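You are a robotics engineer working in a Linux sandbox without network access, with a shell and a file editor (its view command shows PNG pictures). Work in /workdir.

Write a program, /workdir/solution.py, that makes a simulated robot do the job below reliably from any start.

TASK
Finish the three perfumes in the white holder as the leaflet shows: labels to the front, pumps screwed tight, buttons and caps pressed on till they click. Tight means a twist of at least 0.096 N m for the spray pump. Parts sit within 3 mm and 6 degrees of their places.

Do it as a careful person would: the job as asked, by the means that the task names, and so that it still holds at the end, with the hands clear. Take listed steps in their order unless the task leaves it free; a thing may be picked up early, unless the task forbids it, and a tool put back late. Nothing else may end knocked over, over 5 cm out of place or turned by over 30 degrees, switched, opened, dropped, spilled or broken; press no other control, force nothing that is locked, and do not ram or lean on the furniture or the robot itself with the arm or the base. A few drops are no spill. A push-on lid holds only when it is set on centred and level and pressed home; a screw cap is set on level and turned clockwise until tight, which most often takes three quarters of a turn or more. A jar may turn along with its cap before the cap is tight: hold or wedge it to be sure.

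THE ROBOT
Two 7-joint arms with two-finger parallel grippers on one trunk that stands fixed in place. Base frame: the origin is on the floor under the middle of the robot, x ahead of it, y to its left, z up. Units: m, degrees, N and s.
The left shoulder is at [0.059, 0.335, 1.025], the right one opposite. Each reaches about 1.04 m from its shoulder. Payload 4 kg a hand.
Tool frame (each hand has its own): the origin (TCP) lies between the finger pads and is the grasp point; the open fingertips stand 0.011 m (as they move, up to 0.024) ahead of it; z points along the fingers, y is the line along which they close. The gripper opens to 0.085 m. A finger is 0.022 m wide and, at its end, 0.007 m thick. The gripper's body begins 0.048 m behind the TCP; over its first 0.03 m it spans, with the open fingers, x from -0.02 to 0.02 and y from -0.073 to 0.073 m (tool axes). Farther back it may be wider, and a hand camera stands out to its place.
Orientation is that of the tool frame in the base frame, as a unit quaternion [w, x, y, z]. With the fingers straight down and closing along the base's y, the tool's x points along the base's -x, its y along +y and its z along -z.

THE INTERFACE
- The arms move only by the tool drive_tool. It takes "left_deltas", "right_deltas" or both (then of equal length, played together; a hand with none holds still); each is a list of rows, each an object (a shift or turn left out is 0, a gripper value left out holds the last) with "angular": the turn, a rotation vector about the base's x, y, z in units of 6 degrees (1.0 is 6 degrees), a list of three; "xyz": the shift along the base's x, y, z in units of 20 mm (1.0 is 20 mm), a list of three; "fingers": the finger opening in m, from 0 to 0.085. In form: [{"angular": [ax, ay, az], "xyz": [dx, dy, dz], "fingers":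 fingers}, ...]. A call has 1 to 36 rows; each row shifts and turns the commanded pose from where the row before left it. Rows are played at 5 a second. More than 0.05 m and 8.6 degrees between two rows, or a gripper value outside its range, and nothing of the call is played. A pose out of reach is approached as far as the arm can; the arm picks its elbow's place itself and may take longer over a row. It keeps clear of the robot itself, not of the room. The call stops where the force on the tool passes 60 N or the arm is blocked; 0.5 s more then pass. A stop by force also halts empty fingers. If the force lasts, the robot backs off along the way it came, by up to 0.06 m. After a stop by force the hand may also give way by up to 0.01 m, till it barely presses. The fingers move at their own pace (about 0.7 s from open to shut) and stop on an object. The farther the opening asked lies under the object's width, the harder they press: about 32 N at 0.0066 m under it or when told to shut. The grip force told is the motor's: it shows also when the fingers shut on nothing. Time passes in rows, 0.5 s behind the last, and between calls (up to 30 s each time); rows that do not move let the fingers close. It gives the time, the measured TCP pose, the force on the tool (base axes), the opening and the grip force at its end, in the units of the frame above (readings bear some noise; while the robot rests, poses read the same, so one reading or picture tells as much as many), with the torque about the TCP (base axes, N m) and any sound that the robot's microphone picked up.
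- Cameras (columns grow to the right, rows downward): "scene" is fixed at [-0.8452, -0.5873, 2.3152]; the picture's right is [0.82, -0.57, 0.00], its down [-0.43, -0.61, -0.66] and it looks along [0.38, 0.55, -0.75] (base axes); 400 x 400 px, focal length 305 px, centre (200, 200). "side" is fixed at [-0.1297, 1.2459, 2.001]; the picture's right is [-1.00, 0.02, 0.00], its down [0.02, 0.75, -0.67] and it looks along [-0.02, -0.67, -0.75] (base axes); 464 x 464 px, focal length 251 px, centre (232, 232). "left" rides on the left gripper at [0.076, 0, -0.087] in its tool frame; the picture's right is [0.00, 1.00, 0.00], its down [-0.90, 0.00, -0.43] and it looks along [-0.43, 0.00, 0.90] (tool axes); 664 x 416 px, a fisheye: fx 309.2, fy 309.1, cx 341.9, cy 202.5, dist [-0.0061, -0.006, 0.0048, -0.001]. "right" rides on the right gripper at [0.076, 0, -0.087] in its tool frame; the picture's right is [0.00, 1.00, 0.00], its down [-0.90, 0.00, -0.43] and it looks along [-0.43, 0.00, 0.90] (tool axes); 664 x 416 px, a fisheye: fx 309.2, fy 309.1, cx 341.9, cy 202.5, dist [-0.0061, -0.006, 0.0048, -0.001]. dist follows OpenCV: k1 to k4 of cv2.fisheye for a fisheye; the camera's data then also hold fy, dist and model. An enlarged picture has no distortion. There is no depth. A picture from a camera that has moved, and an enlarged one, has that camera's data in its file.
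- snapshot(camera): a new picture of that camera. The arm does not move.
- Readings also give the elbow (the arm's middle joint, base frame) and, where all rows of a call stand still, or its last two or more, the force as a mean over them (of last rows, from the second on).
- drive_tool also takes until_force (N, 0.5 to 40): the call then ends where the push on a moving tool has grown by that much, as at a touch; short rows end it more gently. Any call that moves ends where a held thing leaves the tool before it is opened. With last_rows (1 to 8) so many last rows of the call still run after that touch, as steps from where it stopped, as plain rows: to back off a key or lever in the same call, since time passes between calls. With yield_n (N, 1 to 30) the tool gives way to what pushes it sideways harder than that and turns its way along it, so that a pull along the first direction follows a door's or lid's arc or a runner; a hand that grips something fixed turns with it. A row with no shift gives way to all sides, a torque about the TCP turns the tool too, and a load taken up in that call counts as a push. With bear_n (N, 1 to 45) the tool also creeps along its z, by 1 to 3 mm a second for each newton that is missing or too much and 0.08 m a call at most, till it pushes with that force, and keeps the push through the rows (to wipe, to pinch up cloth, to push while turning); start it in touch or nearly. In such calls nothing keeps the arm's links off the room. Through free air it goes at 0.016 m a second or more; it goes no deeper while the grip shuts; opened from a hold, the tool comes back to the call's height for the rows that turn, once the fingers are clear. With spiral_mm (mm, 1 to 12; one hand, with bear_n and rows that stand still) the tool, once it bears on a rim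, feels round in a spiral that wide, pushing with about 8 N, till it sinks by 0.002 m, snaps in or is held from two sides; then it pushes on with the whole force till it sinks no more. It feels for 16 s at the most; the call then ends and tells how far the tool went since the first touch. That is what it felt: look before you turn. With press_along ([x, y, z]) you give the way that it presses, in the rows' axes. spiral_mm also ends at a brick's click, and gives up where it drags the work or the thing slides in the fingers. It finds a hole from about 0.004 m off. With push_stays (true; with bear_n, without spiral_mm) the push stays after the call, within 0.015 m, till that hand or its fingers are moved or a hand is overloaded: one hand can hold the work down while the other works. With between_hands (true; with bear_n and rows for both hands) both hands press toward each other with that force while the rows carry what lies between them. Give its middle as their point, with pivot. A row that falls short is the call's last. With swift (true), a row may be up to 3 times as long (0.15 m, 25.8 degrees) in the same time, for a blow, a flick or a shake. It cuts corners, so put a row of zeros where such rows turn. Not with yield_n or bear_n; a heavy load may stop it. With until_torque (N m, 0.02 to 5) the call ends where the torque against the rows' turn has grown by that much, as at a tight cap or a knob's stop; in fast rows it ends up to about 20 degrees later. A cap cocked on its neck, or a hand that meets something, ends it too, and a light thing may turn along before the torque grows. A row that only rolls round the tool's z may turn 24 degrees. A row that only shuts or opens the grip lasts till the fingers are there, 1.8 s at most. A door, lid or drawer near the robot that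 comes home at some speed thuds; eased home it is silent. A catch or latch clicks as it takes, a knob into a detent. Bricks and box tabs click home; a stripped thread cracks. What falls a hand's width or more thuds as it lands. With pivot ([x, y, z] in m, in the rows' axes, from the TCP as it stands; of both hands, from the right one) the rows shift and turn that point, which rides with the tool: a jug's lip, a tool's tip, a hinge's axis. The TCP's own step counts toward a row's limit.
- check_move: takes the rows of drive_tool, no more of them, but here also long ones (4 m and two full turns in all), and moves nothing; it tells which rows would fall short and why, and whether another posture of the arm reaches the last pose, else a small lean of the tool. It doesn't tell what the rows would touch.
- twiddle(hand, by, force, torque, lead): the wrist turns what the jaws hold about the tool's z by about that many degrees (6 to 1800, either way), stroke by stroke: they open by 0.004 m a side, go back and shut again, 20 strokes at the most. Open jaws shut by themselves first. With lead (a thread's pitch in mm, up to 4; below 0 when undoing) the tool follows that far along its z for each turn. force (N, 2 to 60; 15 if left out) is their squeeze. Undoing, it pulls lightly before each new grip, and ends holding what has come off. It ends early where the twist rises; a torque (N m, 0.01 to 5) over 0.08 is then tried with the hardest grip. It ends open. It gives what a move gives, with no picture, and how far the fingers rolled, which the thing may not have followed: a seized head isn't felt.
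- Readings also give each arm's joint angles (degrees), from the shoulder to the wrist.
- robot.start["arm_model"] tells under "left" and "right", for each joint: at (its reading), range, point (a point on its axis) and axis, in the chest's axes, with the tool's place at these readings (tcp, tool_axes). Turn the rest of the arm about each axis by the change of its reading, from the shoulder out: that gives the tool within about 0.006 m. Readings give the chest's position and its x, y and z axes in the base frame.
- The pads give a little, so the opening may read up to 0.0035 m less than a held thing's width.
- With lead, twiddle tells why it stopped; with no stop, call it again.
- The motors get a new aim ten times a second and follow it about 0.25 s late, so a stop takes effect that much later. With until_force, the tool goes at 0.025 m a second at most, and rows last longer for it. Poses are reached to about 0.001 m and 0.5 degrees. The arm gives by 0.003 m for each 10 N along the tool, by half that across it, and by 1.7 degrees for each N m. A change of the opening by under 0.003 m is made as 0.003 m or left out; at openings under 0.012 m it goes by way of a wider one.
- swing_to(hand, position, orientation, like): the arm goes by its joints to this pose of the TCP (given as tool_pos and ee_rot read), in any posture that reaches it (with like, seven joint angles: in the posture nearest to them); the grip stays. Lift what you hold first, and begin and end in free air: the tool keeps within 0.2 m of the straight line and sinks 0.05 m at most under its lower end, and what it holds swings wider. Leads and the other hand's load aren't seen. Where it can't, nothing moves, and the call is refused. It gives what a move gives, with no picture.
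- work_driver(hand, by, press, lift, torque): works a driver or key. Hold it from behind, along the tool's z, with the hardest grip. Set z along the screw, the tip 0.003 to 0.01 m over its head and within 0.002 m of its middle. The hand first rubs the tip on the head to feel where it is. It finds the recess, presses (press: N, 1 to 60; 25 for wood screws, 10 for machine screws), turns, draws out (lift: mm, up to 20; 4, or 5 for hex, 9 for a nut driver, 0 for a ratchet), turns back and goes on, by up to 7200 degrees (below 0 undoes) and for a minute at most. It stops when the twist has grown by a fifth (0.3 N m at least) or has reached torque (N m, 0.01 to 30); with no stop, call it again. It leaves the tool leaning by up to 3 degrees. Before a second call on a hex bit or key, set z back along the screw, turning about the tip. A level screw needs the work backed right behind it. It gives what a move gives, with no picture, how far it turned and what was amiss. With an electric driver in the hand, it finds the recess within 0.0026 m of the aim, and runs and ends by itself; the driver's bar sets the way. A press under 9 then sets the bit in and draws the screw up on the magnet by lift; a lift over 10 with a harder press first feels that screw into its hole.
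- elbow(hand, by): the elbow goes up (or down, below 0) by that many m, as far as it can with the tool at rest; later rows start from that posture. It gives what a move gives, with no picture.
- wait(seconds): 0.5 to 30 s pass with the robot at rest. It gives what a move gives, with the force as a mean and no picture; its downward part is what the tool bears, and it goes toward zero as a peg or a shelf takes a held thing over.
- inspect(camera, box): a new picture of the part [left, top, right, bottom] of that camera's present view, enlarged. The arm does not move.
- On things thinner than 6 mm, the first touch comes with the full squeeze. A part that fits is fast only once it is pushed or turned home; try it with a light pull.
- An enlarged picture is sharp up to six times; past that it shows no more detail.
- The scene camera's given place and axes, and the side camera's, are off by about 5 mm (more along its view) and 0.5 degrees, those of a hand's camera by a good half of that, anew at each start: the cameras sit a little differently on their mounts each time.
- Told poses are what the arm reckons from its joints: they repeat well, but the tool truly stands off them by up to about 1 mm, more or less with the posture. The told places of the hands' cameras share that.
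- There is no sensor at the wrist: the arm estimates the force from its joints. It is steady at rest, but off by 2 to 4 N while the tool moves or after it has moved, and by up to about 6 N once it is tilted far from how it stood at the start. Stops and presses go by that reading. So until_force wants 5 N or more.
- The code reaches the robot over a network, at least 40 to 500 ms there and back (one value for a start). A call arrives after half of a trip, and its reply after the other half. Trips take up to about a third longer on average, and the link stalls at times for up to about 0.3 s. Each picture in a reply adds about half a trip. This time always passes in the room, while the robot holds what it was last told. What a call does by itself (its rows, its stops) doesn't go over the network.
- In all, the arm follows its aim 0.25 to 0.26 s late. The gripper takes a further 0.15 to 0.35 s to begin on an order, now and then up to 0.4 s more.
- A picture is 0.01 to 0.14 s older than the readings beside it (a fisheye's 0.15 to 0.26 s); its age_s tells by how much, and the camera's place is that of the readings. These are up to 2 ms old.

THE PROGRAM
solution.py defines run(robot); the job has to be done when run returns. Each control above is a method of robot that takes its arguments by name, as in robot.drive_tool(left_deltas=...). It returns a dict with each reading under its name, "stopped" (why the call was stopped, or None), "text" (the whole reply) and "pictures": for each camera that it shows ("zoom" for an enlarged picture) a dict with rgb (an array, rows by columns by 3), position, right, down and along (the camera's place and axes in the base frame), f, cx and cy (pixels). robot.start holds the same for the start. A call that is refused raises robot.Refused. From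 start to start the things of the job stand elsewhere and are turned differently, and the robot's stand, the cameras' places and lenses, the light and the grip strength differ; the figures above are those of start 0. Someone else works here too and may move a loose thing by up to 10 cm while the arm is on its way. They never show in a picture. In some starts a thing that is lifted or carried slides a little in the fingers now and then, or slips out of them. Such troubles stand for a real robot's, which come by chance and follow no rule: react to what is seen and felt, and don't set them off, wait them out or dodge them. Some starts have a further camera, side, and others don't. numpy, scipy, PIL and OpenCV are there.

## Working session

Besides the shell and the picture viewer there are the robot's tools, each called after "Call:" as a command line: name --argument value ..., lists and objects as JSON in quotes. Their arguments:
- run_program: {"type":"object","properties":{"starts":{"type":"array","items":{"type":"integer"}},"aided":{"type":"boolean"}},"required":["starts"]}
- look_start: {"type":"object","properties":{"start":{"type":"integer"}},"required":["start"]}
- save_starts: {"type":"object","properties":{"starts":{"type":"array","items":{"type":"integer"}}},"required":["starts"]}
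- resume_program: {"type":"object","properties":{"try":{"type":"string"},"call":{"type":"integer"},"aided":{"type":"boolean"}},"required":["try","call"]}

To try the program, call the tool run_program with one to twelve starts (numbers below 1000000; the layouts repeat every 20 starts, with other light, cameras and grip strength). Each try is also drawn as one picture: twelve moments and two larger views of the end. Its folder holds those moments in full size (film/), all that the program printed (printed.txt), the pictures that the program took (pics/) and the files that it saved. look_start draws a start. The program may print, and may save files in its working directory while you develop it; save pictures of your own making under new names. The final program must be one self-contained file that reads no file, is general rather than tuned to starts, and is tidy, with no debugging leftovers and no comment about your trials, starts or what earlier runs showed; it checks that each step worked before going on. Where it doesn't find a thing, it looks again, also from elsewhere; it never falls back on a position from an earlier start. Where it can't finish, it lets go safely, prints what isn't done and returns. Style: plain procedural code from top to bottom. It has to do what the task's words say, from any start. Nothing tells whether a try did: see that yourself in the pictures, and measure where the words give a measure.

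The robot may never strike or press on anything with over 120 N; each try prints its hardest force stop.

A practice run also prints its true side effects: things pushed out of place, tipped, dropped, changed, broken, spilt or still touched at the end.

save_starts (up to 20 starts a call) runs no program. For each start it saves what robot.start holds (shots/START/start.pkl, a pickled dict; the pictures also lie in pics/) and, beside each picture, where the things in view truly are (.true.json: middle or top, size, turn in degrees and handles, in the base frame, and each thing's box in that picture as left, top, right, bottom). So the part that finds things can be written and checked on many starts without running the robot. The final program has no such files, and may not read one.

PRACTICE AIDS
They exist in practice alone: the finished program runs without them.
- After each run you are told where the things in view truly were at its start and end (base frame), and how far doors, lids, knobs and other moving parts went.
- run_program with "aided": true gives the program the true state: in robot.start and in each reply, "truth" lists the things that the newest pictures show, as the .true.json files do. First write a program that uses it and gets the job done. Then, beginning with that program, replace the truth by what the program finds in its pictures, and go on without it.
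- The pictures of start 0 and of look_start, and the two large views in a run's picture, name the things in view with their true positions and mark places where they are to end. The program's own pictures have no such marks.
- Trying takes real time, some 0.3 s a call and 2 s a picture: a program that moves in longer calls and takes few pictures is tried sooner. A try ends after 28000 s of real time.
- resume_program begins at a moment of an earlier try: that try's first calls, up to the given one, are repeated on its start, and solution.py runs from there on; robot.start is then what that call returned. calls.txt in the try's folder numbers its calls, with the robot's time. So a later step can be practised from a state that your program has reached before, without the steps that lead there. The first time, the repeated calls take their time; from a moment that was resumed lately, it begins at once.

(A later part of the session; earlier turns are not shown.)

Call:
run_program --starts '[32,33,34,35,36,37,38,39,40,44,46,49]'

```text
start 32: the program ran to its end; ended at 1086 s after 593 calls; force stops 0; side effects: none; picture: runs/026_start32/film.png
truly, at the start (base frame, m): square bottle middle [0.671, 0.406, 0.78], turned -78.0 degrees; square bottle middle [0.748, 0.176, 0.78], turned -113.0 degrees; square bottle middle [0.582, 0.532, 0.78], turned -104.0 degrees; spray pump middle [0.619, -0.285, 0.757], turned -63.0 degrees; spray button middle [0.544, 0.117, 0.746], turned 13.0 degrees; tall overcap middle [0.511, -0.109, 0.756], turned 54.0 degrees; spray pump middle [0.582, -0.083, 0.787], turned -87.0 degrees; spray button middle [0.573, 0.066, 0.746], turned -171.0 degrees; tall overcap middle [0.51, -0.224, 0.756], turned -104.0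 degrees; spray pump middle [0.586, -0.141, 0.787], turned -87.0 degrees; spray button middle [0.589, 0.254, 0.746], turned 86.0 degrees; tall overcap middle [0.701, -0.16, 0.756], turned -24.0 degrees; pump rest middle [0.586, -0.141, 0.77], turned -87.0 degrees
truly, at the end (base frame, m): square bottle middle [0.685, 0.21, 0.788], turned -89.0 degrees; square bottle middle [0.685, 0.13, 0.788], turned -89.0 degrees; square bottle middle [0.685, 0.05, 0.788], turned -89.0 degrees; spray pump middle [0.685, 0.21, 0.802], turned -163.0 degrees; spray button middle [0.685, 0.21, 0.845], turned 165.0 degrees; tall overcap middle [0.685, 0.21, 0.84], turned -122.0 degrees; spray pump middle [0.685, 0.13, 0.802], turned -59.0 degrees; spray button middle [0.685, 0.13, 0.845], turned 166.0 degrees; tall overcap middle [0.685, 0.13, 0.84], turned -162.0 degrees; spray pump middle [0.685, 0.05, 0.802], turned -73.0 degrees; spray button middle [0.685, 0.05, 0.845], turned 165.0 degrees; tall overcap middle [0.685, 0.05, 0.84], turned -151.0 degrees; pressure gauge middle [0.605, 0.615, 0.766], turned -90.0 degrees; gauge rest middle [0.605, 0.615, 0.748], turned -90.0 degrees; inlet frame middle [0.565, 0.75, 0.746], turned -90.0 degrees; inlet frame middle [0.655, 0.75, 0.746], turned -90.0 degrees

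start 33: the program ran to its end; ended at 1244 s after 876 calls; force stops 0; side effects: none; picture: runs/026_start33/film.png
truly, at the start (base frame, m): square bottle middle [0.79, 0.163, 0.78], turned -87.0 degrees; square bottle middle [0.712, 0.399, 0.78], turned 95.0 degrees; square bottle middle [0.552, 0.167, 0.78], turned 118.0 degrees; spray pump middle [0.561, -0.306, 0.757], turned -81.0 degrees; spray button middle [0.521, -0.019, 0.746], turned -124.0 degrees; tall overcap middle [0.609, -0.051, 0.756], turned 48.0 degrees; spray pump middle [0.56, -0.17, 0.758], turned -172.0 degrees; spray button middle [0.556, -0.053, 0.746], turned 172.0 degrees; tall overcap middle [0.775, -0.097, 0.756], turned -98.0 degrees; spray pump middle [0.696, -0.174, 0.787], turned -87.0 degrees; spray button middle [0.602, 0.123, 0.746], turned 152.0 degrees; tall overcap middle [0.587, 0.049, 0.756], turned -52.0 degrees; pump rest middle [0.696, -0.174, 0.77], turned -87.0 degrees
truly, at the end (base frame, m): square bottle middle [0.685, 0.159, 0.788], turned -89.0 degrees; square bottle middle [0.685, 0.079, 0.788], turned -89.0 degrees; square bottle middle [0.686, -0.001, 0.788], turned -90.0 degrees; spray pump middle [0.685, 0.159, 0.802], turned -163.0 degrees; spray button middle [0.685, 0.159, 0.845], turned -165.0 degrees; tall overcap middle [0.685, 0.159, 0.84], turned 166.0 degrees; spray pump middle [0.685, 0.079, 0.802], turned -177.0 degrees; spray button middle [0.685, 0.079, 0.845], turned -166.0 degrees; tall overcap middle [0.685, 0.079, 0.84], turned -148.0 degrees; spray pump middle [0.686, -0.001, 0.806], turned -74.0 degrees; spray button middle [0.602, 0.123, 0.746], turned 152.0 degrees; tall overcap middle [0.587, 0.049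, 0.756], turned -52.0 degrees; pressure gauge middle [0.605, 0.565, 0.766], turned -90.0 degrees; gauge rest middle [0.605, 0.565, 0.748], turned -90.0 degrees; inlet frame middle [0.565, 0.7, 0.746], turned -90.0 degrees; inlet frame middle [0.655, 0.7, 0.746], turned -90.0 degrees
purple pump: no hand can take it from above
purple pump: no hand can take it from above
purple pump: no hand can take it from above
purple pump: no hand can take it from above
purple pump: no hand can take it from above
purple pump: no hand can take it from above
purple pump: no hand can take it from above
purple pump: no hand can take it from above
pink cap: no hand can take it where it is
not done: the pump of the purple perfume
not done: the button of the purple perfume
not done: the cap of the purple perfume

start 34: the program ran to its end; ended at 1110 s after 610 calls; force stops 0; side effects: none; picture: runs/026_start34/film.png
truly, at the start (base frame, m): square bottle middle [0.796, 0.099, 0.78], turned 143.0 degrees; square bottle middle [0.773, 0.351, 0.78], turned -29.0 degrees; square bottle middle [0.76, 0.212, 0.78], turned 116.0 degrees; spray pump middle [0.637, -0.346, 0.758], turned 126.0 degrees; spray button middle [0.616, 0.089, 0.748], turned -59.0 degrees; tall overcap middle [0.721, -0.142, 0.756], turned -176.0 degrees; spray pump middle [0.557, -0.091, 0.758], turned 148.0 degrees; spray button middle [0.562, -0.007, 0.746], turned 61.0 degrees; tall overcap middle [0.722, -0.067, 0.756], turned -171.0 degrees; spray pump middle [0.575, -0.23, 0.787], turned -90.0 degrees; spray button middle [0.581, 0.069, 0.746], turned -59.0 degrees; tall overcap middle [0.828, -0.256, 0.756], turned 31.0 degrees; pump rest middle [0.575, -0.23, 0.77], turned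 -90.0 degrees
truly, at the end (base frame, m): square bottle middle [0.686, 0.16, 0.788], turned -90.0 degrees; square bottle middle [0.685, 0.079, 0.788], turned -89.0 degrees; square bottle middle [0.686, 0.0, 0.788], turned -90.0 degrees; spray pump middle [0.686, 0.16, 0.803], turned -166.0 degrees; spray button middle [0.686, 0.16, 0.846], turned -34.0 degrees; tall overcap middle [0.686, 0.16, 0.84], turned -178.0 degrees; spray pump middle [0.685, 0.079, 0.802], turned 167.0 degrees; spray button middle [0.685, 0.079, 0.845], turned 164.0 degrees; tall overcap middle [0.685, 0.079, 0.84], turned 145.0 degrees; spray pump middle [0.686, 0.0, 0.806], turned -75.0 degrees; spray button middle [0.581, 0.069, 0.746], turned -59.0 degrees; tall overcap middle [0.828, -0.256, 0.756], turned 31.0 degrees; pressure gauge middle [0.605, 0.565, 0.766], turned -90.0 degrees; gauge rest middle [0.605, 0.565, 0.748], turned -90.0 degrees; inlet frame middle [0.565, 0.7, 0.746], turned -90.0 degrees; inlet frame middle [0.655, 0.7, 0.746], turned -90.0 degrees
purple pump: no hand can take it from above
purple pump: no hand can take it from above
purple pump: no hand can take it from above
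purple pump: no hand can take it from above
purple pump: no hand can take it from above
purple pump: no hand can take it from above
purple pump: no hand can take it from above
purple pump: no hand can take it from above
pink button: it is no longer there
not done: the pump of the purple perfume
not done: the button of the purple perfume
not done: the cap of the purple perfume

start 35: the program ran to its end; ended at 878 s after 564 calls; force stops 0; side effects: none; picture: runs/026_start35/film.png
truly, at the start (base frame, m): square bottle middle [0.565, 0.203, 0.78], turned 14.0 degrees; square bottle middle [0.778, 0.0, 0.78], turned 152.0 degrees; square bottle middle [0.579, 0.384, 0.78], turned -35.0 degrees; spray pump middle [0.623, -0.277, 0.787], turned -79.0 degrees; spray button middle [0.608, 0.138, 0.746], turned 76.0 degrees; tall overcap middle [0.745, -0.194, 0.756], turned -101.0 degrees; spray pump middle [0.593, -0.089, 0.758], turned -62.0 degrees; spray button middle [0.511, 0.119, 0.748], turned -79.0 degrees; tall overcap middle [0.784, -0.067, 0.756], turned 87.0 degrees; spray pump middle [0.612, -0.22, 0.787], turned -79.0 degrees; spray button middle [0.588, 0.078, 0.748], turned -78.0 degrees; tall overcap middle [0.605, 0.032, 0.756], turned 88.0 degrees; pump rest middle [0.612, -0.22, 0.77], turned -79.0 degrees
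truly, at the end (base frame, m): square bottle middle [0.685, 0.16, 0.788], turned -88.0 degrees; square bottle middle [0.685, 0.079, 0.788], turned -90.0 degrees; square bottle middle [0.686, -0.001, 0.788], turned -90.0 degrees; spray pump middle [0.685, 0.16, 0.802], turned -58.0 degrees; spray button middle [0.685, 0.16, 0.845], turned 155.0 degrees; tall overcap middle [0.685, 0.16, 0.84], turned -172.0 degrees; spray pump middle [0.685, 0.079, 0.802], turned -151.0 degrees; spray button middle [0.685, 0.079, 0.845], turned -79.0 degrees; tall overcap middle [0.685, 0.079, 0.84], turned -157.0 degrees; spray pump middle [0.686, -0.001, 0.806], turned -60.0 degrees; spray button middle [0.588, 0.078, 0.748], turned -78.0 degrees; tall overcap middle [0.605, 0.032, 0.756], turned 88.0 degrees; pressure gauge middle [0.605, 0.565, 0.766], turned -90.0 degrees; gauge rest middle [0.605, 0.565, 0.748], turned -90.0 degrees; inlet frame middle [0.565, 0.7, 0.746], turned -90.0 degrees; inlet frame middle [0.655, 0.7, 0.746], turned -90.0 degrees
purple pump: no hand can take it from above
purple pump: no hand can take it from above
purple pump: no hand can take it from above
purple pump: no hand can take it from above
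purple pump: no hand can take it from above
purple pump: no hand can take it from above
purple pump: no hand can take it from above
purple pump: no hand can take it from above
not done: the pump of the purple perfume
not done: the button of the purple perfume
not done: the cap of the purple perfume

start 36: the program ran to its end; ended at 897 s after 518 calls; force stops 0; side effects: none; picture: runs/026_start36/film.png
truly, at the start (base frame, m): square bottle middle [0.689, 0.338, 0.78], turned 112.0 degrees; square bottle middle [0.558, 0.149, 0.78], turned 8.0 degrees; square bottle middle [0.594, 0.332, 0.78], turned -75.0 degrees; spray pump middle [0.558, -0.369, 0.787], turned -93.0 degrees; spray button middle [0.533, -0.044, 0.746], turned -22.0 degrees; tall overcap middle [0.744, -0.122, 0.756], turned 56.0 degrees; spray pump middle [0.589, -0.154, 0.758], turned 134.0 degrees; spray button middle [0.571, 0.018, 0.746], turned 3.0 degrees; tall overcap middle [0.746, -0.23, 0.756], turned 22.0 degrees; spray pump middle [0.564, -0.253, 0.787], turned -107.0 degrees; spray button middle [0.566, 0.055, 0.746], turned 5.0 degrees; tall overcap middle [0.662, -0.182, 0.756], turned -179.0 degrees; pump rest middle [0.562, -0.311, 0.77], turned -93.0 degrees; pressure gauge middle [0.605, 0.515, 0.766], turned -90.0 degrees
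truly, at the end (base frame, m): square bottle middle [0.685, 0.11, 0.788], turned -89.0 degrees; square bottle middle [0.685, 0.03, 0.788], turned -90.0 degrees; square bottle middle [0.685, -0.05, 0.788], turned -89.0 degrees; spray pump middle [0.685, 0.11, 0.802], turned -59.0 degrees; spray button middle [0.685, 0.11, 0.845], turned 168.0 degrees; tall overcap middle [0.685, 0.11, 0.84], turned -166.0 degrees; spray pump middle [0.685, 0.03, 0.802], turned 168.0 degrees; spray button middle [0.685, 0.03, 0.845], turned 169.0 degrees; tall overcap middle [0.685, 0.03, 0.84], turned -179.0 degrees; spray pump middle [0.685, -0.05, 0.802], turned -87.0 degrees; spray button middle [0.685, -0.05, 0.845], turned 166.0 degrees; tall overcap middle [0.685, -0.05, 0.84], turned -149.0 degrees; pressure gauge middle [0.605, 0.515, 0.766], turned -90.0 degrees; gauge rest middle [0.605, 0.515, 0.748], turned -90.0 degrees; inlet frame middle [0.565, 0.65, 0.746], turned -90.0 degrees; pump rest middle [0.562, -0.311, 0.77], turned -93.0 degrees

start 37: the program ran to its end; ended at 1151 s after 609 calls; force stops 0; side effects: none; picture: runs/026_start37/film.png
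truly, at the start (base frame, m): square bottle middle [0.589, 0.257, 0.78], turned 8.0 degrees; square bottle middle [0.76, 0.285, 0.78], turned 136.0 degrees; square bottle middle [0.547, 0.428, 0.78], turned -108.0 degrees; spray pump middle [0.688, -0.26, 0.787], turned -66.0 degrees; spray button middle [0.572, 0.208, 0.746], turned 14.0 degrees; tall overcap middle [0.811, -0.172, 0.756], turned -124.0 degrees; spray pump middle [0.542, -0.035, 0.758], turned 123.0 degrees; spray button middle [0.545, 0.135, 0.746], turned 63.0 degrees; tall overcap middle [0.518, -0.194, 0.756], turned 85.0 degrees; spray pump middle [0.665, -0.207, 0.787], turned -66.0 degrees; spray button middle [0.614, 0.198, 0.746], turned 108.0 degrees; tall overcap middle [0.641, -0.072, 0.756], turned 172.0 degrees; pump rest middle [0.665, -0.207, 0.77], turned -66.0 degrees
truly, at the end (base frame, m): square bottle middle [0.685, 0.21, 0.788], turned -89.0 degrees; square bottle middle [0.685, 0.13, 0.788], turned -89.0 degrees; square bottle middle [0.685, 0.05, 0.788], turned -89.0 degrees; spray pump middle [0.685, 0.21, 0.802], turned -30.0 degrees; spray button middle [0.685, 0.21, 0.845], turned 164.0 degrees; tall overcap middle [0.685, 0.21, 0.84], turned -145.0 degrees; spray pump middle [0.685, 0.13, 0.802], turned 171.0 degrees; spray button middle [0.685, 0.13, 0.845], turned 160.0 degrees; tall overcap middle [0.685, 0.13, 0.84], turned 115.0 degrees; spray pump middle [0.685, 0.05, 0.802], turned -43.0 degrees; spray button middle [0.685, 0.05, 0.845], turned 145.0 degrees; tall overcap middle [0.685, 0.05, 0.84], turned -176.0 degrees; pressure gauge middle [0.605, 0.615, 0.766], turned -90.0 degrees; gauge rest middle [0.605, 0.615, 0.748], turned -90.0 degrees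; inlet frame middle [0.565, 0.75, 0.746], turned -90.0 degrees; inlet frame middle [0.655, 0.75, 0.746], turned -90.0 degrees
green cap: a move was stopped: stopped in row 9 (right hand): the held thing left the tool; the commanded pose is now the measured one

start 38: the program ran to its end; ended at 1165 s after 599 calls; force stops 0; side effects: none; picture: runs/026_start38/film.png
truly, at the start (base frame, m): square bottle middle [0.599, 0.169, 0.78], turned 139.0 degrees; square bottle middle [0.652, 0.321, 0.78], turned -143.0 degrees; square bottle middle [0.606, 0.432, 0.78], turned -90.0 degrees; spray pump middle [0.562, -0.26, 0.787], turned -84.0 degrees; spray button middle [0.561, 0.103, 0.746], turned -10.0 degrees; tall overcap middle [0.672, -0.159, 0.756], turned -50.0 degrees; spray pump middle [0.596, -0.006, 0.758], turned 159.0 degrees; spray button middle [0.517, 0.095, 0.746], turned 40.0 degrees; tall overcap middle [0.768, 0.049, 0.756], turned 68.0 degrees; spray pump middle [0.555, -0.202, 0.787], turned -84.0 degrees; spray button middle [0.544, 0.24, 0.746], turned 107.0 degrees; tall overcap middle [0.809, 0.171, 0.756], turned -174.0 degrees; pump rest middle [0.555, -0.202, 0.77], turned -84.0 degrees
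truly, at the end (base frame, m): square bottle middle [0.685, 0.21, 0.788], turned -89.0 degrees; square bottle middle [0.686, 0.13, 0.788], turned -90.0 degrees; square bottle middle [0.685, 0.05, 0.788], turned -88.0 degrees; spray pump middle [0.685, 0.21, 0.802], turned -43.0 degrees; spray button middle [0.685, 0.21, 0.845], turned 164.0 degrees; tall overcap middle [0.685, 0.21, 0.84], turned -164.0 degrees; spray pump middle [0.686, 0.13, 0.802], turned 132.0 degrees; spray button middle [0.686, 0.13, 0.845], turned 139.0 degrees; tall overcap middle [0.686, 0.13, 0.84], turned 167.0 degrees; spray pump middle [0.685, 0.05, 0.802], turned -58.0 degrees; spray button middle [0.685, 0.05, 0.845], turned 166.0 degrees; tall overcap middle [0.685, 0.05, 0.84], turned 176.0 degrees; pressure gauge middle [0.605, 0.615, 0.766], turned -90.0 degrees; gauge rest middle [0.605, 0.615, 0.748], turned -90.0 degrees; inlet frame middle [0.565, 0.75, 0.746], turned -90.0 degrees; inlet frame middle [0.655, 0.75, 0.746], turned -90.0 degrees

start 39: the program ran to its end; ended at 1052 s after 622 calls; force stops 0; side effects: none; picture: runs/026_start39/film.png
truly, at the start (base frame, m): square bottle middle [0.716, 0.403, 0.78], turned -17.0 degrees; square bottle middle [0.576, 0.239, 0.78], turned -53.0 degrees; square bottle middle [0.625, 0.41, 0.78], turned -66.0 degrees; spray pump middle [0.608, -0.242, 0.787], turned -82.0 degrees; spray button middle [0.604, 0.066, 0.746], turned 131.0 degrees; tall overcap middle [0.764, 0.085, 0.756], turned -78.0 degrees; spray pump middle [0.583, -0.061, 0.757], turned 81.0 degrees; spray button middle [0.528, 0.022, 0.746], turned -64.0 degrees; tall overcap middle [0.702, -0.176, 0.756], turned -69.0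 degrees; spray pump middle [0.599, -0.184, 0.787], turned -82.0 degrees; spray button middle [0.555, 0.17, 0.746], turned 21.0 degrees; tall overcap middle [0.608, 0.013, 0.756], turned 118.0 degrees; pump rest middle [0.599, -0.184, 0.77], turned -82.0 degrees
truly, at the end (base frame, m): square bottle middle [0.685, 0.11, 0.788], turned -89.0 degrees; square bottle middle [0.685, 0.03, 0.788], turned -90.0 degrees; square bottle middle [0.685, -0.05, 0.788], turned -89.0 degrees; spray pump middle [0.685, 0.11, 0.802], turned -58.0 degrees; spray button middle [0.685, 0.11, 0.845], turned -167.0 degrees; tall overcap middle [0.685, 0.11, 0.84], turned -78.0 degrees; spray pump middle [0.685, 0.03, 0.802], turned 119.0 degrees; spray button middle [0.685, 0.03, 0.845], turned 163.0 degrees; tall overcap middle [0.685, 0.03, 0.84], turned 179.0 degrees; spray pump middle [0.685, -0.05, 0.802], turned -74.0 degrees; spray button middle [0.685, -0.05, 0.845], turned 165.0 degrees; tall overcap middle [0.685, -0.05, 0.84], turned 147.0 degrees; pressure gauge middle [0.605, 0.515, 0.766], turned -90.0 degrees; gauge rest middle [0.605, 0.515, 0.748], turned -90.0 degrees; inlet frame middle [0.565, 0.65, 0.746], turned -90.0 degrees; inlet frame middle [0.655, 0.65, 0.746], turned -90.0 degrees

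start 40: the program ran to its end; ended at 1039 s after 662 calls; force stops 0; side effects: none; picture: runs/026_start40/film.png
truly, at the start (base frame, m): square bottle middle [0.781, 0.209, 0.78], turned -178.0 degrees; square bottle middle [0.613, 0.537, 0.78], turned -172.0 degrees; square bottle middle [0.611, 0.6, 0.78], turned 16.0 degrees; spray pump middle [0.539, -0.155, 0.787], turned -94.0 degrees; spray button middle [0.545, 0.279, 0.748], turned -57.0 degrees; tall overcap middle [0.668, -0.116, 0.756], turned 134.0 degrees; spray pump middle [0.579, 0.067, 0.757], turned -81.0 degrees; spray button middle [0.569, 0.166, 0.748], turned -61.0 degrees; tall overcap middle [0.683, 0.026, 0.756], turned 174.0 degrees; spray pump middle [0.543, -0.097, 0.787], turned -94.0 degrees; spray button middle [0.616, 0.24, 0.746], turned 130.0 degrees; tall overcap middle [0.745, -0.093, 0.756], turned -113.0 degrees; pump rest middle [0.543, -0.097, 0.77], turned -94.0 degrees
truly, at the end (base frame, m): square bottle middle [0.685, 0.31, 0.788], turned -89.0 degrees; square bottle middle [0.685, 0.229, 0.788], turned -89.0 degrees; square bottle middle [0.685, 0.15, 0.788], turned -89.0 degrees; spray pump middle [0.685, 0.31, 0.802], turned -44.0 degrees; spray button middle [0.685, 0.31, 0.845], turned -57.0 degrees; tall overcap middle [0.685, 0.31, 0.84], turned 126.0 degrees; spray pump middle [0.685, 0.229, 0.802], turned -167.0 degrees; spray button middle [0.685, 0.229, 0.845], turned -46.0 degrees; tall overcap middle [0.685, 0.229, 0.84], turned 179.0 degrees; spray pump middle [0.685, 0.15, 0.802], turned -58.0 degrees; spray button middle [0.685, 0.15, 0.845], turned 165.0 degrees; tall overcap middle [0.685, 0.15, 0.84], turned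 -158.0 degrees; pressure gauge middle [0.605, 0.715, 0.766], turned -90.0 degrees; gauge rest middle [0.605, 0.715, 0.748], turned -90.0 degrees
pink cap: it is no longer there

start 44: the program crashed; ended at 822 s after 1801 calls; force stops 0; side effects: none; picture: runs/026_start44/film.png
truly, at the start (base frame, m): square bottle middle [0.519, 0.209, 0.78], turned 19.0 degrees; square bottle middle [0.686, 0.263, 0.78], turned -63.0 degrees; square bottle middle [0.816, 0.166, 0.78], turned 60.0 degrees; spray pump middle [0.725, -0.356, 0.758], turned 49.0 degrees; spray button middle [0.569, -0.046, 0.746], turned -95.0 degrees; tall overcap middle [0.669, -0.385, 0.756], turned -35.0 degrees; spray pump middle [0.649, -0.219, 0.787], turned -64.0 degrees; spray button middle [0.532, -0.107, 0.746], turned 81.0 degrees; tall overcap middle [0.534, -0.237, 0.756], turned 43.0 degrees; spray pump middle [0.674, -0.272, 0.787], turned -64.0 degrees; spray button middle [0.563, 0.034, 0.746], turned -87.0 degrees; tall overcap middle [0.748, -0.135, 0.756], turned -54.0 degrees; pump rest middle [0.674, -0.272, 0.77], turned -64.0 degrees
truly, at the end (base frame, m): square bottle middle [0.685, 0.06, 0.788], turned -90.0 degrees; square bottle middle [0.686, -0.021, 0.788], turned -90.0 degrees; square bottle middle [0.686, -0.101, 0.788], turned -90.0 degrees; spray pump middle [0.542, -0.35, 0.757], turned 48.0 degrees; spray button middle [0.569, -0.046, 0.746], turned -95.0 degrees; tall overcap middle [0.669, -0.385, 0.756], turned -35.0 degrees; spray pump middle [0.686, -0.021, 0.806], turned -46.0 degrees; spray button middle [0.532, -0.107, 0.746], turned 81.0 degrees; tall overcap middle [0.534, -0.237, 0.756], turned 43.0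 degrees; spray pump middle [0.686, -0.101, 0.806], turned -61.0 degrees; spray button middle [0.563, 0.034, 0.746], turned -87.0 degrees; tall overcap middle [0.748, -0.135, 0.756], turned -54.0 degrees; pressure gauge middle [0.605, 0.465, 0.766], turned -90.0 degrees; inlet frame middle [0.565, 0.6, 0.746], turned -90.0 degrees; gauge rest middle [0.605, 0.465, 0.748], turned -90.0 degrees; inlet frame middle [0.655, 0.6, 0.746], turned -90.0 degrees
purple pump: no hand can take it from above
green pump: no hand can take it from above
purple pump: no hand can take it from above
green pump: no hand can take it from above
purple pump: no hand can take it from above
green pump: no hand can take it from above
purple pump: no hand can take it from above
green pump: no hand can take it from above
purple pump: no hand can take it from above
green pump: no hand can take it from above
purple pump: no hand can take it from above
green pump: no hand can take it from above
purple pump: no hand can take it from above
green pump: no hand can take it from above
purple pump: no hand can take it from above
too many attempts

start 46: the program ran to its end; ended at 1120 s after 635 calls; force stops 0; side effects: none; picture: runs/026_start46/film.png
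truly, at the start (base frame, m): square bottle middle [0.748, 0.225, 0.78], turned 44.0 degrees; square bottle middle [0.597, 0.259, 0.78], turned -19.0 degrees; square bottle middle [0.577, 0.059, 0.78], turned -162.0 degrees; spray pump middle [0.554, -0.403, 0.787], turned -95.0 degrees; spray button middle [0.516, -0.034, 0.748], turned -104.0 degrees; tall overcap middle [0.649, -0.321, 0.756], turned -5.0 degrees; spray pump middle [0.589, -0.185, 0.757], turned -137.0 degrees; spray button middle [0.541, -0.072, 0.748], turned -92.0 degrees; tall overcap middle [0.726, -0.348, 0.756], turned -18.0 degrees; spray pump middle [0.56, -0.345, 0.787], turned -95.0 degrees; spray button middle [0.674, 0.204, 0.746], turned -78.0 degrees; tall overcap middle [0.691, -0.218, 0.756], turned -139.0 degrees; pump rest middle [0.56, -0.345, 0.77], turned -95.0 degrees
truly, at the end (base frame, m): square bottle middle [0.685, 0.06, 0.788], turned -91.0 degrees; square bottle middle [0.685, -0.021, 0.788], turned -89.0 degrees; square bottle middle [0.685, -0.1, 0.788], turned -89.0 degrees; spray pump middle [0.685, 0.06, 0.803], turned -55.0 degrees; spray button middle [0.685, 0.06, 0.846], turned -89.0 degrees; tall overcap middle [0.649, -0.321, 0.756], turned -5.0 degrees; spray pump middle [0.685, -0.021, 0.802], turned -166.0 degrees; spray button middle [0.685, -0.021, 0.845], turned -80.0 degrees; tall overcap middle [0.685, -0.021, 0.84], turned -172.0 degrees; spray pump middle [0.685, -0.1, 0.802], turned -61.0 degrees; spray button middle [0.685, -0.1, 0.845], turned 148.0 degrees; tall overcap middle [0.685, -0.1, 0.84], turned -166.0 degrees; pressure gauge middle [0.605, 0.465, 0.766], turned -90.0 degrees; inlet frame middle [0.565, 0.6, 0.746], turned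 -90.0 degrees; gauge rest middle [0.605, 0.465, 0.748], turned -90.0 degrees; pump rest middle [0.56, -0.345, 0.77], turned -95.0 degrees
pink cap: it is no longer there
pink cap: it is no longer there
pink cap: it is no longer there
pink cap: it is no longer there
pink cap: it is no longer there
pink cap: it is no longer there
pink cap: it is no longer there
pink cap: it is no longer there
not done: the cap of the pink perfume

start 49: the program ran to its end; ended at 1281 s after 601 calls; force stops 0; side effects: none; picture: runs/026_start49/film.png
truly, at the start (base frame, m): square bottle middle [0.65, 0.378, 0.78], turned 139.0 degrees; square bottle middle [0.751, 0.238, 0.78], turned 16.0 degrees; square bottle middle [0.711, 0.301, 0.78], turned -35.0 degrees; spray pump middle [0.586, -0.392, 0.757], turned -16.0 degrees; spray button middle [0.522, 0.048, 0.746], turned 93.0 degrees; tall overcap middle [0.72, -0.288, 0.756], turned 8.0 degrees; spray pump middle [0.554, -0.109, 0.758], turned 158.0 degrees; spray button middle [0.612, -0.039, 0.748], turned -93.0 degrees; tall overcap middle [0.509, -0.368, 0.756], turned -173.0 degrees; spray pump middle [0.589, -0.277, 0.787], turned -95.0 degrees; spray button middle [0.632, 0.221, 0.746], turned -155.0 degrees; tall overcap middle [0.652, -0.124, 0.756], turned -59.0 degrees; pump rest middle [0.589, -0.277, 0.77], turned -95.0 degrees
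truly, at the end (base frame, m): square bottle middle [0.685, 0.11, 0.788], turned -89.0 degrees; square bottle middle [0.685, 0.03, 0.788], turned -89.0 degrees; square bottle middle [0.684, -0.05, 0.788], turned -90.0 degrees; spray pump middle [0.685, 0.11, 0.802], turned -167.0 degrees; spray button middle [0.685, 0.11, 0.845], turned -169.0 degrees; tall overcap middle [0.685, 0.11, 0.84], turned -162.0 degrees; spray pump middle [0.685, 0.03, 0.802], turned -171.0 degrees; spray button middle [0.685, 0.03, 0.845], turned -91.0 degrees; tall overcap middle [0.685, 0.03, 0.84], turned 95.0 degrees; spray pump middle [0.684, -0.05, 0.802], turned -74.0 degrees; spray button middle [0.684, -0.05, 0.845], turned 165.0 degrees; tall overcap middle [0.684, -0.05, 0.84], turned -131.0 degrees; pressure gauge middle [0.605, 0.515, 0.766], turned -90.0 degrees; gauge rest middle [0.605, 0.515, 0.748], turned -90.0 degrees; inlet frame middle [0.565, 0.65, 0.746], turned -90.0 degrees; inlet frame middle [0.655, 0.65, 0.746], turned -90.0 degrees
green cap: it is no longer there
```

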